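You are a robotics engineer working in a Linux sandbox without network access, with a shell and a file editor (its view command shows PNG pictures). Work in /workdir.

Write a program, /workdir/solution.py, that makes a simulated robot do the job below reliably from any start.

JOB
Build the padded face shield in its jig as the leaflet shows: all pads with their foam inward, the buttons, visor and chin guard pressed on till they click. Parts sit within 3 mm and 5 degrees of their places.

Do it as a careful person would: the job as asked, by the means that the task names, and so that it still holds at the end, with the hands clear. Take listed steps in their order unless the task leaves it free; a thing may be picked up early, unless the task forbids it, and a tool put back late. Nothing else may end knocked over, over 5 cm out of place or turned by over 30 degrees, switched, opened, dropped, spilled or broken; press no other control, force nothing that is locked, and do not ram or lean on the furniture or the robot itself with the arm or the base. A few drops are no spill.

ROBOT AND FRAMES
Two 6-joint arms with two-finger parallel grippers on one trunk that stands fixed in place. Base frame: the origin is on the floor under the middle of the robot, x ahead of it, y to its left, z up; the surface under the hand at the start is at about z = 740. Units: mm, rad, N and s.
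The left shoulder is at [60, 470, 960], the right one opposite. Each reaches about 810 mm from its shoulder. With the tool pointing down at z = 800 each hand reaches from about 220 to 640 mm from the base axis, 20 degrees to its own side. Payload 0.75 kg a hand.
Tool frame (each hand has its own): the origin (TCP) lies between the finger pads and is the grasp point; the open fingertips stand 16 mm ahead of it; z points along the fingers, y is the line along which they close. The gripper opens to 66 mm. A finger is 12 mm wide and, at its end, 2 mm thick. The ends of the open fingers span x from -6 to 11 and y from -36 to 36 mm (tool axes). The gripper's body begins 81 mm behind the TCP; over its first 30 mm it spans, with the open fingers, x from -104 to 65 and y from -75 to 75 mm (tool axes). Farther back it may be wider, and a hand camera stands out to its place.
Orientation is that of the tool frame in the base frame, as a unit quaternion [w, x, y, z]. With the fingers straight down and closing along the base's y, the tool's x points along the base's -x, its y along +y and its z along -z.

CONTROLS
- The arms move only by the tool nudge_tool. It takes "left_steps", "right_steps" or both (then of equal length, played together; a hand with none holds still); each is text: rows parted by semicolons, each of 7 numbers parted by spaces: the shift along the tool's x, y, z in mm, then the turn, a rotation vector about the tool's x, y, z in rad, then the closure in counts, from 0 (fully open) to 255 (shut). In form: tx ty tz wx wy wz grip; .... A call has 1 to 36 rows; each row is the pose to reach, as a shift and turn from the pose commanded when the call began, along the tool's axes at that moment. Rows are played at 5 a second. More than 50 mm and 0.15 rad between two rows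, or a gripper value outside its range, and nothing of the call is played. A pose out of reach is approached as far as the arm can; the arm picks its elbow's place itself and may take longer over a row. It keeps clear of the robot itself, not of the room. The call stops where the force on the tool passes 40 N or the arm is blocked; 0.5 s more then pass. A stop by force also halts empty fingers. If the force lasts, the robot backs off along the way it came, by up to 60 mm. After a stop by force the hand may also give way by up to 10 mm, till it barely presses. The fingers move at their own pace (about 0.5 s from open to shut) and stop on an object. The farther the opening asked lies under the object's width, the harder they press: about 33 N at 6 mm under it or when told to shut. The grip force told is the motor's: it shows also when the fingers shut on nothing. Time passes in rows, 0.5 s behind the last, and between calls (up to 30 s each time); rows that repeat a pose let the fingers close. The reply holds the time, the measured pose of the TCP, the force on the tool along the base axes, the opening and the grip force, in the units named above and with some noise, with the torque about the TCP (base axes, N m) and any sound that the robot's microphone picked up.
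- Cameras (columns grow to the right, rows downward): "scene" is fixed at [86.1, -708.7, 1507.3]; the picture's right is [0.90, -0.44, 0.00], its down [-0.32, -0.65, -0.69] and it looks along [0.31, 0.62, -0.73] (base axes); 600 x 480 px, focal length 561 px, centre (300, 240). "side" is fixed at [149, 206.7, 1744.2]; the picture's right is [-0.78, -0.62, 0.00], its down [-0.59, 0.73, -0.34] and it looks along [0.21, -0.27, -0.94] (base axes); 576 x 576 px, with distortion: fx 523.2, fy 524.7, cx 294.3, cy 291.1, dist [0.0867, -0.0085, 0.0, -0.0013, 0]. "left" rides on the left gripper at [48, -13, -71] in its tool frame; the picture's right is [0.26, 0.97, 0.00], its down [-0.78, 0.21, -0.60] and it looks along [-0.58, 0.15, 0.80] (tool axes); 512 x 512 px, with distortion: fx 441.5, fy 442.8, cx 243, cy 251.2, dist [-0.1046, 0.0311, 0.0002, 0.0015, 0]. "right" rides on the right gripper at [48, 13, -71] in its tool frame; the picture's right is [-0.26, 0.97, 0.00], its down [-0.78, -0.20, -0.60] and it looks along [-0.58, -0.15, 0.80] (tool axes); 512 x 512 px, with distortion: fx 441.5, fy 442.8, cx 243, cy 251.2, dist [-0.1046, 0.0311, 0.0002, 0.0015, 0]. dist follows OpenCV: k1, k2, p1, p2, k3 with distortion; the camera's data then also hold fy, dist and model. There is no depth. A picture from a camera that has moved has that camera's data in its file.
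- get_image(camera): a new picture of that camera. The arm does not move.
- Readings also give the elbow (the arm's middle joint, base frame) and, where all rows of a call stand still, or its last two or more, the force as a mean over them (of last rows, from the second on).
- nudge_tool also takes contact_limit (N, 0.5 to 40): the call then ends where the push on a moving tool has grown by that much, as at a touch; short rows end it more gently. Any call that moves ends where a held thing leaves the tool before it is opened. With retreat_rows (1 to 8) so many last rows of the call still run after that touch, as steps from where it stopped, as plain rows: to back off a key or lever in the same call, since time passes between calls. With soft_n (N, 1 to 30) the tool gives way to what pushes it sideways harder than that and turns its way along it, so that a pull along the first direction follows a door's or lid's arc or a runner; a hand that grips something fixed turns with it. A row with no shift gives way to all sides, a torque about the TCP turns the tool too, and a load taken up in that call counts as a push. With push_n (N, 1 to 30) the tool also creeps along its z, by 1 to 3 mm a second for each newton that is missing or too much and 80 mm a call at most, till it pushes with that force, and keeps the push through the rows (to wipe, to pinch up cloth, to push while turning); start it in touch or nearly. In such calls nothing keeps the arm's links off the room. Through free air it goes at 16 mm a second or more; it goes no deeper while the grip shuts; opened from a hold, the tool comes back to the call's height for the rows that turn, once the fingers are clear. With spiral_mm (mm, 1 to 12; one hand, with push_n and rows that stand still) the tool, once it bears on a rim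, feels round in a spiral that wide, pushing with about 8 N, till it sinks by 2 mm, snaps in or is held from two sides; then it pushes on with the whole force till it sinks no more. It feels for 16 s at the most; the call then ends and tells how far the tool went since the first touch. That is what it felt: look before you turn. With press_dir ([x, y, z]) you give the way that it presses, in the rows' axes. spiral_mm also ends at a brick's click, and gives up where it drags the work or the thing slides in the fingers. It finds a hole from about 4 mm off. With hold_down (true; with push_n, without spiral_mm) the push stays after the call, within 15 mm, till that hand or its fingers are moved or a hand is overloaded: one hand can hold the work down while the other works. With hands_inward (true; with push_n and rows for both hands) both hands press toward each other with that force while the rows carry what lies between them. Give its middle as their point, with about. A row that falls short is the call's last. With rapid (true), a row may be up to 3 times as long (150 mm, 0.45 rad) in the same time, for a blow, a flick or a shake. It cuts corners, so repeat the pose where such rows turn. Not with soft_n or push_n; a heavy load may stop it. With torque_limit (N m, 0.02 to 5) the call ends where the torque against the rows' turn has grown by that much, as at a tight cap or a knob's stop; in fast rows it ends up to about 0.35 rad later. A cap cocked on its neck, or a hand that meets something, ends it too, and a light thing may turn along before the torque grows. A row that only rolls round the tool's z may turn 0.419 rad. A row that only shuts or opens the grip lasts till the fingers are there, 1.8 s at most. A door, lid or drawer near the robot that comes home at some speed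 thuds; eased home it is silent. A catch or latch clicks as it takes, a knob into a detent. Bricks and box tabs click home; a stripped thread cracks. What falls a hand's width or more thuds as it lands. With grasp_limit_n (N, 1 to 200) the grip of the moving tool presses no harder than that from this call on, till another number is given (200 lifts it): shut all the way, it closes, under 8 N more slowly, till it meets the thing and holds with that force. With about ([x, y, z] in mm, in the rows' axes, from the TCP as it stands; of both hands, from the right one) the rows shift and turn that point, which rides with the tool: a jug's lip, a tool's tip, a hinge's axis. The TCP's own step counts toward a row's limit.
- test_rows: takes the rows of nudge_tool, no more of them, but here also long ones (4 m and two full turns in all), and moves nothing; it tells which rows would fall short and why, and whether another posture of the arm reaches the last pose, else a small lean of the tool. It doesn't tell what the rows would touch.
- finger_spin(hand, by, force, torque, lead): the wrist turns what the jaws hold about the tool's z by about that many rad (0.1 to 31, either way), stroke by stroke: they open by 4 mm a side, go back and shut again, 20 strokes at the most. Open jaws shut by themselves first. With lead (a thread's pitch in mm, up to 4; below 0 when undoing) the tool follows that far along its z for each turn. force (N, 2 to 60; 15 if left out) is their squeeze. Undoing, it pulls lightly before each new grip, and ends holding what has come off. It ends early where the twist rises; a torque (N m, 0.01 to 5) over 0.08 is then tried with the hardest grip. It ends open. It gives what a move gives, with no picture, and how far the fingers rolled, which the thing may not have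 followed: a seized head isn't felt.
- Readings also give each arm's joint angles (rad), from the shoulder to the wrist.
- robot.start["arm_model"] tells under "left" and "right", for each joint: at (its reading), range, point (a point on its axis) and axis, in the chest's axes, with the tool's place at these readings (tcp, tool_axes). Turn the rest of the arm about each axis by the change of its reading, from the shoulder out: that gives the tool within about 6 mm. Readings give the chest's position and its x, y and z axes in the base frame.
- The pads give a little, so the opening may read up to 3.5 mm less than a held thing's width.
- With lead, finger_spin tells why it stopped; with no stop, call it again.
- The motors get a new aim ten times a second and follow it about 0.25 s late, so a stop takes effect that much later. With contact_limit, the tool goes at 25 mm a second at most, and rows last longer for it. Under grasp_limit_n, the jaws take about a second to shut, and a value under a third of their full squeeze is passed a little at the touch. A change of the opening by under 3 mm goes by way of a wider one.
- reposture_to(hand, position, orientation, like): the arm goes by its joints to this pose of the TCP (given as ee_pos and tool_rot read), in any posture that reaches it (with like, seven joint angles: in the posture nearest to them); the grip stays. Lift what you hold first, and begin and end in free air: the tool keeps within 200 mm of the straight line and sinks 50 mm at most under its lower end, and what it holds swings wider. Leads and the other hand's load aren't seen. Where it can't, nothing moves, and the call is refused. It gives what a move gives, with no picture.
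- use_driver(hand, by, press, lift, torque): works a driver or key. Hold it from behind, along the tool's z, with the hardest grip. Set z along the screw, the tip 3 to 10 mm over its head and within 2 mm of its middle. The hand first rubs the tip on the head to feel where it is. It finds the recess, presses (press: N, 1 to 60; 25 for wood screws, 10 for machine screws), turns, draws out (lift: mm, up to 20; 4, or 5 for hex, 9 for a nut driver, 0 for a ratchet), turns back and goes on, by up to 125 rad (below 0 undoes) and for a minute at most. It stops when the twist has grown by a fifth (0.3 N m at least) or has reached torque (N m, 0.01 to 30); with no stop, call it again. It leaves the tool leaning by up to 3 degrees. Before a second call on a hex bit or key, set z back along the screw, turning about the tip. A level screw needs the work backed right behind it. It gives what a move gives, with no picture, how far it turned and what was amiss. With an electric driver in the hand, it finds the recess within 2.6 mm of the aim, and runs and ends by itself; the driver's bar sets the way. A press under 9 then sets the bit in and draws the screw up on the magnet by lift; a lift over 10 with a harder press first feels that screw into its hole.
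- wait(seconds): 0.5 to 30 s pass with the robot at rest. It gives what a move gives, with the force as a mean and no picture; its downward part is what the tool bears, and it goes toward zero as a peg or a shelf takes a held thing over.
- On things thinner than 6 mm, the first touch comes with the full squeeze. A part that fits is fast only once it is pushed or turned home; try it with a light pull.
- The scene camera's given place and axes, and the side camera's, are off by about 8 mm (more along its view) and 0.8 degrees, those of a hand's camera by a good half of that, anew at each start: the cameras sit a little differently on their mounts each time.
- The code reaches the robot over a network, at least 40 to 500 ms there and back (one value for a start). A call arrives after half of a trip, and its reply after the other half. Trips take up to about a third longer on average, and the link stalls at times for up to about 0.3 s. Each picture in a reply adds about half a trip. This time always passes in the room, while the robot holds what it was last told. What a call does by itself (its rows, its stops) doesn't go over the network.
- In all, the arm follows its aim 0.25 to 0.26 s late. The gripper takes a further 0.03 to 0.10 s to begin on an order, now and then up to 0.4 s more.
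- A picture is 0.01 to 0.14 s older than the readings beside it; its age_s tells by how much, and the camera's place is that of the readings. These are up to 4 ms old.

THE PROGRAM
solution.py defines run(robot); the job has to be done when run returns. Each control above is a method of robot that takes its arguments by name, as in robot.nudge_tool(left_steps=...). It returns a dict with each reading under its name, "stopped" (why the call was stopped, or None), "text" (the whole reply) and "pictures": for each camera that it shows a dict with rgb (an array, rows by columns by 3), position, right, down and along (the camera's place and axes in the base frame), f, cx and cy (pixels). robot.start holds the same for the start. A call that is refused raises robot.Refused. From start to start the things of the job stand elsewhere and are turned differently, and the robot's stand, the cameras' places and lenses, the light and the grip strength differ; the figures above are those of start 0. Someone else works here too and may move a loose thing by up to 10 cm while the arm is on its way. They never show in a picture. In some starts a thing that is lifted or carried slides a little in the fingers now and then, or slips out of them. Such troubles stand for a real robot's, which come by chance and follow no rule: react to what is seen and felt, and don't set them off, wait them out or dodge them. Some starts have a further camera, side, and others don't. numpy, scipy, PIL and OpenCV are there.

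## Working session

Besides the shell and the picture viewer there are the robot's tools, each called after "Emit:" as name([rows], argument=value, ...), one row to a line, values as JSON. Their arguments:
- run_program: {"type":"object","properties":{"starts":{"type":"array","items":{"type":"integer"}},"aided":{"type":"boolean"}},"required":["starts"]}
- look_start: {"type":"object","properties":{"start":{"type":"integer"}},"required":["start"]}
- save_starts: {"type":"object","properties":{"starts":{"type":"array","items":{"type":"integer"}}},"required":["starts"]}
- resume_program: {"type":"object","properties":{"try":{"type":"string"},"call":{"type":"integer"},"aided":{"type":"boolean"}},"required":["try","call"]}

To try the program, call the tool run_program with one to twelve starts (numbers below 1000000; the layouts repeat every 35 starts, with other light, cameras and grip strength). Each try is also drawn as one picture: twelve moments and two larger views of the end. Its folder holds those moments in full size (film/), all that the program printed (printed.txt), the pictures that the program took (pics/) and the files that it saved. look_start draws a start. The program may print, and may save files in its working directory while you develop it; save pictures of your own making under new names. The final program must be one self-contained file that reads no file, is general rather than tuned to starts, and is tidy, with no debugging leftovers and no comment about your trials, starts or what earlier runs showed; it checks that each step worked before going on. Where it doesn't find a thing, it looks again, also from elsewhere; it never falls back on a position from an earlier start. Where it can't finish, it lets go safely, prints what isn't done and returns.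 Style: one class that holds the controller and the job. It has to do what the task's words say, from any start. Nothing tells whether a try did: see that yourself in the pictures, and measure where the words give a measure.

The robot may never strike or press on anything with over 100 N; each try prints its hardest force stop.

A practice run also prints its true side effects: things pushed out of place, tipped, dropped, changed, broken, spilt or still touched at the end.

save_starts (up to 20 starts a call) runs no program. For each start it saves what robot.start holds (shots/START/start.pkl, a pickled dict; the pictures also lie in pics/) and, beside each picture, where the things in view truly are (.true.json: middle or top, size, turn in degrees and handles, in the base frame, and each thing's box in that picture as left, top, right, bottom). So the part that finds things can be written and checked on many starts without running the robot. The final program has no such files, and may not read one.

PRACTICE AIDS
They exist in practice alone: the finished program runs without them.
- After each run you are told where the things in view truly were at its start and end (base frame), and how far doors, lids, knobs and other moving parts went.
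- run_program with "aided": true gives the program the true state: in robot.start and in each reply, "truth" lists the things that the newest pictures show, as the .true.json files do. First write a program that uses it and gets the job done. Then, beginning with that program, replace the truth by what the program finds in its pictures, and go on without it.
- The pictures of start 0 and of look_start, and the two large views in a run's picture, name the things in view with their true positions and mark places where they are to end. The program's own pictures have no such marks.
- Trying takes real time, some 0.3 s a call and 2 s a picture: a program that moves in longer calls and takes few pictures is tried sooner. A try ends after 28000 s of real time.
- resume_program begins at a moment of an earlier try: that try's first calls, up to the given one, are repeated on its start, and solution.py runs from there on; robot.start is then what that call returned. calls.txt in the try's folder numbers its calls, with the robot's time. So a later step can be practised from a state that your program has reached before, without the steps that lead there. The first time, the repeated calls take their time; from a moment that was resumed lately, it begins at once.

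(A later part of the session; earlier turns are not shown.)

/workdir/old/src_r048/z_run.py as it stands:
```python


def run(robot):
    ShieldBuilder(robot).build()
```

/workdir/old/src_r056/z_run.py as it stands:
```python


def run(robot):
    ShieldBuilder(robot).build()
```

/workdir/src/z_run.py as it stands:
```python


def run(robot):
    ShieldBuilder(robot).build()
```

Emit:
run_program(starts=[244,238,229,234,237,242,213,224,226,231,236,239], aided=false)

```text
start 244: the program ran to its end; ended at 1301 s after 904 calls; force stops 0; side effects: none; picture: runs/056_start244/film.png
truly, at the start (base frame, mm): shield frame middle [442.0, 212.0, 753.0], turned -3.0 degrees; back strap middle [620.0, 119.0, 747.0], turned -83.0 degrees; wide pad middle [596.0, -240.0, 749.0], turned -90.0 degrees; wide pad middle [411.0, -524.0, 749.0], turned 167.0 degrees; wide pad middle [312.0, -416.0, 749.0], turned -178.0 degrees; wide pad middle [502.0, -247.0, 749.0], turned 73.0 degrees; temple pad middle [313.0, -487.0, 749.0], turned 55.0 degrees; temple pad middle [447.0, -477.0, 749.0], turned -176.0 degrees; strap button middle [314.0, -22.0, 746.0], turned 99.0 degrees; strap button middle [264.0, -70.0, 746.0], turned 47.0 degrees; shield visor middle [678.0, -453.0, 820.0], turned -49.0 degrees; chin guard middle [462.0, -331.0, 747.0], turned -175.0 degrees; clip packet middle [410.0, -630.0, 751.0], turned -95.0 degrees; pad packet middle [510.0, -690.0, 751.0], turned -95.0 degrees; ear saver bundle middle [320.0, -680.0, 750.0], turned -86.0 degrees
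truly, at the end (base frame, mm): shield frame middle [476.0, -70.0, 761.0], turned -90.0 degrees; back strap middle [378.0, -70.0, 763.0], turned -90.0 degrees; wide pad middle [512.0, -118.0, 759.0], turned -135.0 degrees; wide pad middle [513.0, -23.0, 759.0], turned -45.0 degrees; wide pad middle [361.0, -69.0, 763.0], turned 90.0 degrees; wide pad middle [532.0, -72.0, 759.0], turned -90.0 degrees; temple pad middle [464.0, -137.0, 759.0], turned 180.0 degrees; temple pad middle [466.0, -3.0, 759.0], turned 0.0 degrees; strap button middle [394.0, 2.0, 775.0], turned 146.0 degrees; strap button middle [393.0, -142.0, 775.0], turned -164.0 degrees; shield visor middle [530.0, -71.0, 831.0], turned -90.0 degrees; chin guard middle [550.0, -71.0, 911.0], turned -90.0 degrees; clip packet middle [410.0, -630.0, 751.0], turned -95.0 degrees; ear saver bundle middle [320.0, -680.0, 750.0], turned -86.0 degrees; elastic roll middle [410.0, -730.0, 750.0], turned -90.0 degrees; pad packet middle [510.0, -690.0, 751.0], turned -95.0 degrees
calls 904 pics 213 cpu 272 setbacks 2 stuck 6 The face shield is built.

start 238: the program ran to its end; ended at 1367 s after 847 calls; force stops 0; side effects: none; picture: runs/056_start238/film.png
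truly, at the start (base frame, mm): shield frame middle [430.0, 192.0, 753.0], turned -174.0 degrees; back strap middle [580.0, 134.0, 747.0], turned 85.0 degrees; wide pad middle [439.0, -566.0, 749.0], turned 17.0 degrees; wide pad middle [294.0, -308.0, 749.0], turned -165.0 degrees; wide pad middle [410.0, -314.0, 749.0], turned 25.0 degrees; wide pad middle [469.0, -367.0, 749.0], turned -151.0 degrees; temple pad middle [657.0, -100.0, 749.0], turned -28.0 degrees; temple pad middle [270.0, -227.0, 749.0], turned 78.0 degrees; strap button middle [360.0, -280.0, 746.0], turned -57.0 degrees; strap button middle [256.0, -56.0, 746.0], turned 162.0 degrees; shield visor middle [590.0, -251.0, 820.0], turned -110.0 degrees; chin guard middle [721.0, -443.0, 747.0], turned -32.0 degrees; clip packet middle [410.0, -630.0, 751.0], turned -95.0 degrees
truly, at the end (base frame, mm): shield frame middle [476.0, -70.0, 761.0], turned -90.0 degrees; back strap middle [377.0, -69.0, 763.0], turned -90.0 degrees; wide pad middle [360.0, -70.0, 763.0], turned 90.0 degrees; wide pad middle [512.0, -23.0, 759.0], turned -45.0 degrees; wide pad middle [532.0, -70.0, 759.0], turned -90.0 degrees; wide pad middle [512.0, -118.0, 759.0], turned -135.0 degrees; temple pad middle [465.0, -137.0, 759.0], turned 180.0 degrees; temple pad middle [466.0, -3.0, 759.0], turned 0.0 degrees; strap button middle [393.0, -142.0, 775.0], turned -37.0 degrees; strap button middle [394.0, 2.0, 775.0], turned 74.0 degrees; shield visor middle [530.0, -71.0, 831.0], turned -90.0 degrees; chin guard middle [550.0, -71.0, 911.0], turned -91.0 degrees; clip packet middle [410.0, -630.0, 751.0], turned -95.0 degrees; ear saver bundle middle [320.0, -680.0, 750.0], turned -86.0 degrees; elastic roll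 middle [410.0, -730.0, 750.0], turned -90.0 degrees; pad packet middle [510.0, -690.0, 751.0], turned -95.0 degrees
calls 847 pics 175 cpu 230 setbacks 0 stuck 4 The face shield is built.

start 229: the program ran to its end; ended at 1417 s after 962 calls; force stops 0; side effects: none; picture: runs/056_start229/film.png
truly, at the start (base frame, mm): shield frame middle [393.0, 309.0, 753.0], turned -168.0 degrees; back strap middle [593.0, 390.0, 747.0], turned -78.0 degrees; wide pad middle [431.0, -86.0, 749.0], turned 39.0 degrees; wide pad middle [354.0, -203.0, 749.0], turned 68.0 degrees; wide pad middle [486.0, -375.0, 749.0], turned 41.0 degrees; wide pad middle [326.0, -52.0, 749.0], turned -115.0 degrees; temple pad middle [588.0, -322.0, 749.0], turned 79.0 degrees; temple pad middle [502.0, -117.0, 749.0], turned -90.0 degrees; strap button middle [322.0, -111.0, 746.0], turned 40.0 degrees; strap button middle [319.0, 22.0, 746.0], turned 13.0 degrees; shield visor middle [678.0, -248.0, 820.0], turned 1.0 degrees; chin guard middle [664.0, -125.0, 747.0], turned -178.0 degrees
truly, at the end (base frame, mm): shield frame middle [526.0, 80.0, 761.0], turned -90.0 degrees; back strap middle [428.0, 80.0, 763.0], turned -90.0 degrees; wide pad middle [562.0, 32.0, 759.0], turned -135.0 degrees; wide pad middle [563.0, 128.0, 759.0], turned -45.0 degrees; wide pad middle [411.0, 79.0, 763.0], turned 90.0 degrees; wide pad middle [582.0, 81.0, 759.0], turned -90.0 degrees; temple pad middle [515.0, 13.0, 759.0], turned -180.0 degrees; temple pad middle [515.0, 147.0, 759.0], turned 0.0 degrees; strap button middle [444.0, 8.0, 775.0], turned -59.0 degrees; strap button middle [443.0, 152.0, 775.0], turned -61.0 degrees; shield visor middle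 [580.0, 80.0, 831.0], turned -90.0 degrees; chin guard middle [600.0, 80.0, 911.0], turned -90.0 degrees; ear saver bundle middle [370.0, -530.0, 750.0], turned -86.0 degrees; clip packet middle [460.0, -480.0, 751.0], turned -95.0 degrees; elastic roll middle [460.0, -580.0, 750.0], turned -90.0 degrees; pad packet middle [560.0, -540.0, 751.0], turned -95.0 degrees
calls 962 pics 202 cpu 261 setbacks 0 stuck 4 The face shield is built.

start 234: the program ran to its end; ended at 1408 s after 1022 calls; force stops 0; side effects: none; picture: runs/056_start234/film.png
truly, at the start (base frame, mm): shield frame middle [382.0, 398.0, 753.0], turned 179.0 degrees; back strap middle [670.0, 380.0, 747.0], turned 104.0 degrees; wide pad middle [334.0, -78.0, 749.0], turned -51.0 degrees; wide pad middle [616.0, -335.0, 749.0], turned -91.0 degrees; wide pad middle [440.0, -123.0, 749.0], turned -7.0 degrees; wide pad middle [429.0, -365.0, 749.0], turned -115.0 degrees; temple pad middle [514.0, -151.0, 749.0], turned 156.0 degrees; temple pad middle [386.0, -417.0, 749.0], turned 77.0 degrees; strap button middle [531.0, 301.0, 746.0], turned -27.0 degrees; strap button middle [347.0, 100.0, 746.0], turned -20.0 degrees; shield visor middle [640.0, -57.0, 820.0], turned -153.0 degrees; chin guard middle [398.0, -267.0, 747.0], turned 160.0 degrees
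truly, at the end (base frame, mm): shield frame middle [525.0, 80.0, 761.0], turned -89.0 degrees; back strap middle [426.0, 79.0, 763.0], turned -90.0 degrees; wide pad middle [582.0, 82.0, 759.0], turned -89.0 degrees; wide pad middle [410.0, 78.0, 763.0], turned 90.0 degrees; wide pad middle [562.0, 128.0, 759.0], turned -44.0 degrees; wide pad middle [563.0, 33.0, 759.0], turned -134.0 degrees; temple pad middle [514.0, 147.0, 759.0], turned 1.0 degrees; temple pad middle [516.0, 13.0, 759.0], turned -179.0 degrees; strap button middle [444.0, 7.0, 775.0], turned 74.0 degrees; strap button middle [442.0, 151.0, 775.0], turned 10.0 degrees; shield visor middle [580.0, 81.0, 831.0], turned -89.0 degrees; chin guard middle [599.0, 81.0, 911.0], turned -89.0 degrees; ear saver bundle middle [370.0, -530.0, 750.0], turned -86.0 degrees; clip packet middle [460.0, -480.0, 751.0], turned -95.0 degrees; elastic roll middle [460.0, -580.0, 750.0], turned -90.0 degrees; pad packet middle [560.0, -540.0, 751.0], turned -95.0 degrees
calls 1022 pics 219 cpu 292 setbacks 2 stuck 3 The face shield is built.

start 237: the program ran to its end; ended at 1157 s after 812 calls; force stops 0; side effects: none; picture: runs/056_start237/film.png
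truly, at the start (base frame, mm): shield frame middle [482.0, 261.0, 753.0], turned 6.0 degrees; back strap middle [487.0, 93.0, 747.0], turned 175.0 degrees; wide pad middle [413.0, -545.0, 749.0], turned 82.0 degrees; wide pad middle [364.0, -309.0, 749.0], turned -79.0 degrees; wide pad middle [563.0, -268.0, 749.0], turned 32.0 degrees; wide pad middle [503.0, -517.0, 749.0], turned 146.0 degrees; temple pad middle [623.0, -296.0, 749.0], turned 173.0 degrees; temple pad middle [545.0, -318.0, 749.0], turned 90.0 degrees; strap button middle [312.0, -8.0, 746.0], turned -63.0 degrees; strap button middle [368.0, 87.0, 746.0], turned -143.0 degrees; shield visor middle [630.0, -407.0, 820.0], turned 7.0 degrees; chin guard middle [463.0, -271.0, 747.0], turned -97.0 degrees
truly, at the end (base frame, mm): shield frame middle [525.0, -71.0, 761.0], turned -90.0 degrees; back strap middle [426.0, -71.0, 763.0], turned -90.0 degrees; wide pad middle [582.0, -70.0, 759.0], turned -90.0 degrees; wide pad middle [562.0, -118.0, 759.0], turned -135.0 degrees; wide pad middle [562.0, -23.0, 759.0], turned -45.0 degrees; wide pad middle [409.0, -70.0, 763.0], turned 90.0 degrees; temple pad middle [514.0, -4.0, 759.0], turned 0.0 degrees; temple pad middle [514.0, -138.0, 759.0], turned 180.0 degrees; strap button middle [443.0, 2.0, 775.0], turned -127.0 degrees; strap button middle [442.0, -142.0, 775.0], turned -47.0 degrees; shield visor middle [579.0, -71.0, 831.0], turned -90.0 degrees; chin guard middle [599.0, -71.0, 911.0], turned -90.0 degrees; ear saver bundle middle [370.0, -680.0, 750.0], turned -86.0 degrees; clip packet middle [460.0, -630.0, 751.0], turned -95.0 degrees; elastic roll middle [460.0, -730.0, 750.0], turned -90.0 degrees
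calls 812 pics 175 cpu 223 setbacks 2 stuck 1 The face shield is built.

start 242: the program ran to its end; ended at 1357 s after 836 calls; force stops 0; side effects: none; picture: runs/056_start242/film.png
truly, at the start (base frame, mm): shield frame middle [331.0, 418.0, 753.0], turned 88.0 degrees; back strap middle [484.0, 335.0, 747.0], turned -106.0 degrees; wide pad middle [324.0, 276.0, 749.0], turned 38.0 degrees; wide pad middle [261.0, -429.0, 749.0], turned 83.0 degrees; wide pad middle [234.0, -325.0, 749.0], turned -78.0 degrees; wide pad middle [248.0, 54.0, 749.0], turned 33.0 degrees; temple pad middle [562.0, 68.0, 749.0], turned 76.0 degrees; temple pad middle [342.0, -179.0, 749.0], turned 172.0 degrees; strap button middle [477.0, -84.0, 746.0], turned 12.0 degrees; strap button middle [385.0, -101.0, 746.0], turned -67.0 degrees; shield visor middle [598.0, -223.0, 820.0], turned 30.0 degrees; chin guard middle [417.0, -271.0, 747.0], turned 132.0 degrees
truly, at the end (base frame, mm): shield frame middle [426.0, 80.0, 761.0], turned -91.0 degrees; back strap middle [327.0, 81.0, 763.0], turned -90.0 degrees; wide pad middle [482.0, 80.0, 759.0], turned -91.0 degrees; wide pad middle [462.0, 32.0, 759.0], turned -136.0 degrees; wide pad middle [310.0, 81.0, 763.0], turned 90.0 degrees; wide pad middle [463.0, 127.0, 759.0], turned -46.0 degrees; temple pad middle [417.0, 147.0, 759.0], turned -1.0 degrees; temple pad middle [415.0, 13.0, 759.0], turned 179.0 degrees; strap button middle [343.0, 9.0, 775.0], turned 20.0 degrees; strap button middle [344.0, 153.0, 775.0], turned 148.0 degrees; shield visor middle [480.0, 79.0, 831.0], turned -91.0 degrees; chin guard middle [500.0, 79.0, 911.0], turned -91.0 degrees; clip packet middle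 [360.0, -480.0, 751.0], turned -95.0 degrees; ear saver bundle middle [270.0, -530.0, 750.0], turned -86.0 degrees; elastic roll middle [360.0, -580.0, 750.0], turned -90.0 degrees; pad packet middle [460.0, -540.0, 751.0], turned -95.0 degrees
calls 836 pics 191 cpu 236 setbacks 2 stuck 0 The face shield is built.

start 213: the program ran to its end; ended at 1422 s after 862 calls; force stops 0; side effects: none; picture: runs/056_start213/film.png
truly, at the start (base frame, mm): shield frame middle [402.0, 320.0, 753.0], turned 88.0 degrees; back strap middle [645.0, 258.0, 747.0], turned 99.0 degrees; wide pad middle [335.0, -426.0, 749.0], turned 84.0 degrees; wide pad middle [389.0, -518.0, 749.0], turned -41.0 degrees; wide pad middle [549.0, -335.0, 749.0], turned 172.0 degrees; wide pad middle [323.0, -20.0, 749.0], turned -96.0 degrees; temple pad middle [352.0, -247.0, 749.0], turned -175.0 degrees; temple pad middle [365.0, -140.0, 749.0], turned 17.0 degrees; strap button middle [362.0, 129.0, 746.0], turned 131.0 degrees; strap button middle [479.0, -184.0, 746.0], turned 35.0 degrees; shield visor middle [659.0, -240.0, 820.0], turned -121.0 degrees; chin guard middle [704.0, -389.0, 747.0], turned 167.0 degrees; clip packet middle [460.0, -580.0, 751.0], turned -95.0 degrees; ear saver bundle middle [370.0, -630.0, 750.0], turned -86.0 degrees; pad packet middle [560.0, -640.0, 751.0], turned -95.0 degrees; elastic roll middle [460.0, -680.0, 750.0], turned -90.0 degrees
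truly, at the end (base frame, mm): shield frame middle [526.0, -19.0, 761.0], turned -90.0 degrees; back strap middle [427.0, -19.0, 763.0], turned -90.0 degrees; wide pad middle [562.0, 28.0, 759.0], turned -45.0 degrees; wide pad middle [410.0, -20.0, 763.0], turned 90.0 degrees; wide pad middle [563.0, -67.0, 759.0], turned -135.0 degrees; wide pad middle [582.0, -18.0, 759.0], turned -90.0 degrees; temple pad middle [515.0, 48.0, 759.0], turned 0.0 degrees; temple pad middle [515.0, -86.0, 759.0], turned -180.0 degrees; strap button middle [443.0, 52.0, 775.0], turned -101.0 degrees; strap button middle [443.0, -92.0, 775.0], turned 63.0 degrees; shield visor middle [580.0, -19.0, 831.0], turned -90.0 degrees; chin guard middle [600.0, -19.0, 911.0], turned -90.0 degrees; ear saver bundle middle [370.0, -630.0, 750.0], turned -86.0 degrees; clip packet middle [460.0, -580.0, 751.0], turned -95.0 degrees; elastic roll middle [460.0, -680.0, 750.0], turned -90.0 degrees; pad packet middle [560.0, -640.0, 751.0], turned -95.0 degrees
calls 862 pics 185 cpu 200 setbacks 0 stuck 3 The face shield is built.

start 224: the program ran to its end; ended at 1446 s after 923 calls; force stops 0; side effects: none; picture: runs/056_start224/film.png
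truly, at the start (base frame, mm): shield frame middle [446.0, 391.0, 753.0], turned -101.0 degrees; back strap middle [631.0, 298.0, 747.0], turned -117.0 degrees; wide pad middle [325.0, 50.0, 749.0], turned -102.0 degrees; wide pad middle [306.0, -362.0, 749.0], turned -165.0 degrees; wide pad middle [322.0, -413.0, 749.0], turned -31.0 degrees; wide pad middle [377.0, -66.0, 749.0], turned -20.0 degrees; temple pad middle [459.0, -364.0, 749.0], turned 85.0 degrees; strap button middle [349.0, -133.0, 746.0], turned -9.0 degrees; strap button middle [427.0, -122.0, 746.0], turned 58.0 degrees; shield visor middle [700.0, -174.0, 820.0], turned -155.0 degrees; chin guard middle [499.0, -196.0, 747.0], turned -109.0 degrees; clip packet middle [460.0, -480.0, 751.0], turned -95.0 degrees; ear saver bundle middle [370.0, -530.0, 750.0], turned -86.0 degrees
truly, at the end (base frame, mm): shield frame middle [526.0, 79.0, 761.0], turned -90.0 degrees; back strap middle [427.0, 80.0, 763.0], turned -90.0 degrees; wide pad middle [563.0, 126.0, 759.0], turned -45.0 degrees; wide pad middle [410.0, 80.0, 763.0], turned 90.0 degrees; wide pad middle [562.0, 31.0, 759.0], turned -135.0 degrees; wide pad middle [582.0, 78.0, 759.0], turned -90.0 degrees; temple pad middle [516.0, 146.0, 759.0], turned 0.0 degrees; temple pad middle [515.0, 12.0, 759.0], turned 180.0 degrees; strap button middle [444.0, 152.0, 775.0], turned -92.0 degrees; strap button middle [443.0, 8.0, 775.0], turned -22.0 degrees; shield visor middle [580.0, 79.0, 831.0], turned -90.0 degrees; chin guard middle [600.0, 79.0, 911.0], turned -91.0 degrees; ear saver bundle middle [370.0, -530.0, 750.0], turned -86.0 degrees; clip packet middle [460.0, -480.0, 751.0], turned -95.0 degrees; elastic roll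 middle [460.0, -580.0, 750.0], turned -90.0 degrees; pad packet middle [560.0, -540.0, 751.0], turned -95.0 degrees
calls 923 pics 194 cpu 259 setbacks 1 stuck 2 The face shield is built.

start 226: the program ran to its end; ended at 1296 s after 856 calls; force stops 0; side effects: none; picture: runs/056_start226/film.png
truly, at the start (base frame, mm): shield frame middle [386.0, 192.0, 753.0], turned -95.0 degrees; back strap middle [590.0, 234.0, 747.0], turned -51.0 degrees; wide pad middle [378.0, -168.0, 749.0], turned 43.0 degrees; wide pad middle [296.0, -117.0, 749.0], turned -60.0 degrees; wide pad middle [392.0, -493.0, 749.0], turned 48.0 degrees; wide pad middle [328.0, -225.0, 749.0], turned -107.0 degrees; temple pad middle [346.0, -279.0, 749.0], turned 119.0 degrees; temple pad middle [451.0, -407.0, 749.0], turned 153.0 degrees; strap button middle [435.0, 398.0, 746.0], turned 82.0 degrees; strap button middle [576.0, -182.0, 746.0], turned 131.0 degrees; shield visor middle [566.0, -332.0, 820.0], turned 179.0 degrees; chin guard middle [342.0, -388.0, 747.0], turned 70.0 degrees
truly, at the end (base frame, mm): shield frame middle [475.0, -21.0, 761.0], turned -90.0 degrees; back strap middle [377.0, -20.0, 763.0], turned -90.0 degrees; wide pad middle [360.0, -20.0, 763.0], turned 90.0 degrees; wide pad middle [512.0, 27.0, 759.0], turned -45.0 degrees; wide pad middle [532.0, -20.0, 759.0], turned -90.0 degrees; wide pad middle [512.0, -69.0, 759.0], turned -135.0 degrees; temple pad middle [465.0, 46.0, 759.0], turned 0.0 degrees; temple pad middle [464.0, -88.0, 759.0], turned 180.0 degrees; strap button middle [393.0, 51.0, 775.0], turned 80.0 degrees; strap button middle [393.0, -93.0, 775.0], turned 54.0 degrees; shield visor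 middle [530.0, -21.0, 831.0], turned -90.0 degrees; chin guard middle [549.0, -21.0, 911.0], turned -91.0 degrees; clip packet middle [410.0, -580.0, 751.0], turned -95.0 degrees; ear saver bundle middle [320.0, -630.0, 750.0], turned -86.0 degrees; elastic roll middle [410.0, -680.0, 750.0], turned -90.0 degrees; pad packet middle [510.0, -640.0, 751.0], turned -95.0 degrees
calls 856 pics 190 cpu 217 setbacks 1 stuck 3 The face shield is built.

start 231: the program ran to its end; ended at 1351 s after 822 calls; force stops 0; side effects: none; picture: runs/056_start231/film.png
truly, at the start (base frame, mm): shield frame middle [485.0, 401.0, 753.0], turned 130.0 degrees; back strap middle [742.0, 384.0, 747.0], turned -66.0 degrees; wide pad middle [315.0, -196.0, 749.0], turned -116.0 degrees; wide pad middle [432.0, -254.0, 749.0], turned 72.0 degrees; wide pad middle [523.0, -64.0, 749.0], turned -23.0 degrees; wide pad middle [481.0, -184.0, 749.0], turned 127.0 degrees; temple pad middle [389.0, 229.0, 749.0], turned 130.0 degrees; temple pad middle [492.0, -279.0, 749.0], turned -93.0 degrees; strap button middle [391.0, -158.0, 746.0], turned -159.0 degrees; strap button middle [323.0, 261.0, 746.0], turned -66.0 degrees; shield visor middle [591.0, -237.0, 820.0], turned -106.0 degrees; chin guard middle [315.0, -75.0, 747.0], turned -83.0 degrees
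truly, at the end (base frame, mm): shield frame middle [525.0, 81.0, 761.0], turned -90.0 degrees; back strap middle [426.0, 80.0, 763.0], turned -90.0 degrees; wide pad middle [562.0, 128.0, 759.0], turned -45.0 degrees; wide pad middle [409.0, 80.0, 763.0], turned 90.0 degrees; wide pad middle [582.0, 82.0, 759.0], turned -90.0 degrees; wide pad middle [563.0, 34.0, 759.0], turned -135.0 degrees; temple pad middle [514.0, 148.0, 759.0], turned 0.0 degrees; temple pad middle [515.0, 14.0, 759.0], turned -180.0 degrees; strap button middle [443.0, 8.0, 775.0], turned 123.0 degrees; strap button middle [442.0, 152.0, 775.0], turned -58.0 degrees; shield visor middle [580.0, 81.0, 831.0], turned -89.0 degrees; chin guard middle [599.0, 81.0, 911.0], turned -89.0 degrees; ear saver bundle middle [370.0, -530.0, 750.0], turned -86.0 degrees; clip packet middle [460.0, -480.0, 751.0], turned -95.0 degrees; elastic roll middle [460.0, -580.0, 750.0], turned -90.0 degrees; pad packet middle [560.0, -540.0, 751.0], turned -95.0 degrees
calls 822 pics 173 cpu 236 setbacks 0 stuck 2 The face shield is built.

start 236: the program ran to its end; ended at 1263 s after 819 calls; force stops 0; side effects: none; picture: runs/056_start236/film.png
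truly, at the start (base frame, mm): shield frame middle [361.0, 237.0, 753.0], turned -119.0 degrees; back strap middle [651.0, 292.0, 747.0], turned 6.0 degrees; wide pad middle [289.0, 0.0, 749.0], turned 116.0 degrees; wide pad middle [386.0, -459.0, 749.0], turned -24.0 degrees; wide pad middle [296.0, -480.0, 749.0], turned 179.0 degrees; wide pad middle [569.0, -427.0, 749.0], turned 62.0 degrees; temple pad middle [467.0, -474.0, 749.0], turned -25.0 degrees; temple pad middle [363.0, -257.0, 749.0], turned -131.0 degrees; strap button middle [287.0, -172.0, 746.0], turned -105.0 degrees; strap button middle [279.0, -135.0, 746.0], turned -98.0 degrees; shield visor middle [585.0, -333.0, 820.0], turned 18.0 degrees; chin guard middle [571.0, -228.0, 747.0], turned -178.0 degrees; clip packet middle [410.0, -630.0, 751.0], turned -95.0 degrees; ear saver bundle middle [320.0, -680.0, 750.0], turned -86.0 degrees; pad packet middle [510.0, -690.0, 751.0], turned -95.0 degrees
truly, at the end (base frame, mm): shield frame middle [475.0, -69.0, 761.0], turned -90.0 degrees; back strap middle [376.0, -69.0, 763.0], turned -90.0 degrees; wide pad middle [512.0, -117.0, 759.0], turned -135.0 degrees; wide pad middle [532.0, -69.0, 759.0], turned -90.0 degrees; wide pad middle [511.0, -21.0, 759.0], turned -45.0 degrees; wide pad middle [360.0, -69.0, 763.0], turned 90.0 degrees; temple pad middle [464.0, -136.0, 759.0], turned -180.0 degrees; temple pad middle [464.0, -2.0, 759.0], turned 0.0 degrees; strap button middle [393.0, -142.0, 775.0], turned -115.0 degrees; strap button middle [392.0, 2.0, 775.0], turned -155.0 degrees; shield visor middle [530.0, -69.0, 831.0], turned -90.0 degrees; chin guard middle [549.0, -69.0, 911.0], turned -90.0 degrees; clip packet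 middle [410.0, -630.0, 751.0], turned -95.0 degrees; ear saver bundle middle [320.0, -680.0, 750.0], turned -86.0 degrees; elastic roll middle [410.0, -730.0, 750.0], turned -90.0 degrees; pad packet middle [510.0, -690.0, 751.0], turned -95.0 degrees
calls 819 pics 183 cpu 250 setbacks 2 stuck 1 The face shield is built.

start 239: the program ran to its end; ended at 1378 s after 967 calls; force stops 0; side effects: none; picture: runs/056_start239/film.png
truly, at the start (base frame, mm): shield frame middle [377.0, 310.0, 753.0], turned 6.0 degrees; back strap middle [560.0, 393.0, 747.0], turned -122.0 degrees; wide pad middle [403.0, -458.0, 749.0], turned -14.0 degrees; wide pad middle [388.0, -366.0, 749.0], turned -143.0 degrees; wide pad middle [294.0, -360.0, 749.0], turned 124.0 degrees; wide pad middle [286.0, -212.0, 749.0], turned 174.0 degrees; temple pad middle [736.0, -246.0, 749.0], turned -57.0 degrees; temple pad middle [272.0, -50.0, 749.0], turned -78.0 degrees; strap button middle [316.0, -41.0, 746.0], turned -61.0 degrees; strap button middle [308.0, -275.0, 746.0], turned 30.0 degrees; shield visor middle [494.0, -218.0, 820.0], turned 0.0 degrees; chin guard middle [401.0, -126.0, 747.0], turned 155.0 degrees; clip packet middle [410.0, -530.0, 751.0], turned -95.0 degrees
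truly, at the end (base frame, mm): shield frame middle [475.0, 30.0, 761.0], turned -90.0 degrees; back strap middle [377.0, 30.0, 763.0], turned -90.0 degrees; wide pad middle [360.0, 30.0, 763.0], turned 90.0 degrees; wide pad middle [512.0, 78.0, 759.0], turned -45.0 degrees; wide pad middle [512.0, -18.0, 759.0], turned -135.0 degrees; wide pad middle [532.0, 29.0, 759.0], turned -90.0 degrees; temple pad middle [464.0, -37.0, 759.0], turned 180.0 degrees; temple pad middle [465.0, 97.0, 759.0], turned 0.0 degrees; strap button middle [393.0, 102.0, 775.0], turned 18.0 degrees; strap button middle [393.0, -42.0, 775.0], turned 74.0 degrees; shield visor middle [530.0, 30.0, 831.0], turned -90.0 degrees; chin guard middle [549.0, 30.0, 911.0], turned -89.0 degrees; ear saver bundle middle [320.0, -580.0, 750.0], turned -86.0 degrees; clip packet middle [410.0, -530.0, 751.0], turned -95.0 degrees; elastic roll middle [410.0, -630.0, 750.0], turned -90.0 degrees; pad packet middle [510.0, -590.0, 751.0], turned -95.0 degrees
calls 967 pics 204 cpu 291 setbacks 2 stuck 5 The face shield is built.
```

```bash
cd /workdir; grep -h Setback runs/056_*/trace.txt | cut -c1-160 | sed 's/^[0-9. ]*//' | sort | uniq -c; cat tools/mk.sh; ls old
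```

```text
      1 Setback: the right arm has no free way.
      2 Setback: the strap is not where it was.
      1 Setback: the temple pad is held amiss.
      1 Setback: the temple pad is not where it was.
      1 Setback: the wide pad is held amiss.
      1 Setback: the wide pad is not home.
      2 Setback: the wide pad is not where it was.
      5 Setback: things are not where they were.
#!/bin/bash
# usage: mk.sh [dev files...]  -> solution.py
cd /workdir; cat src/[a-y]*.py > solution.py
if [ $# -eq 0 ]; then cat src/z_run.py >> solution.py; else for f in "$@"; do cat tools/$f.py >> solution.py; done; fi
python3 -c "import ast;ast.parse(open('solution.py').read())"
s203.pkl
src0
src_0015
src_1900
src_2030
src_2100
src_r031
src_r033
src_r038
src_r047
src_r048
src_r056
src_w041
src_w044
```

```bash
cd /workdir; tools/mk.sh; wc solution.py; grep -nE "open\(|pickle|import |truth|imwrite|\.save|trace|print\(" solution.py; grep -l "no free way" runs/056_*/trace.txt; grep -l "not home" runs/056_*/trace.txt
```

```text
  2015  12172 101739 solution.py
8:import contextlib
9:import functools
10:import itertools
11:from types import SimpleNamespace as Record
13:import cv2
14:import numpy as np
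15:from scipy import ndimage
16:from scipy.spatial import ConvexHull, cKDTree
17:from scipy.spatial.transform import Rotation
1961:    def is_open(self, seat):
1980:            print(f"Setback: {trouble}.")
2004:        undone = [f"fit the {seat.name}" for seat in self.seats if self.is_open(seat)]
2011:        print(f"Not done: {', '.join(undone)}." if undone else "The face shield is built.")
runs/056_start239/trace.txt
runs/056_start239/trace.txt
```

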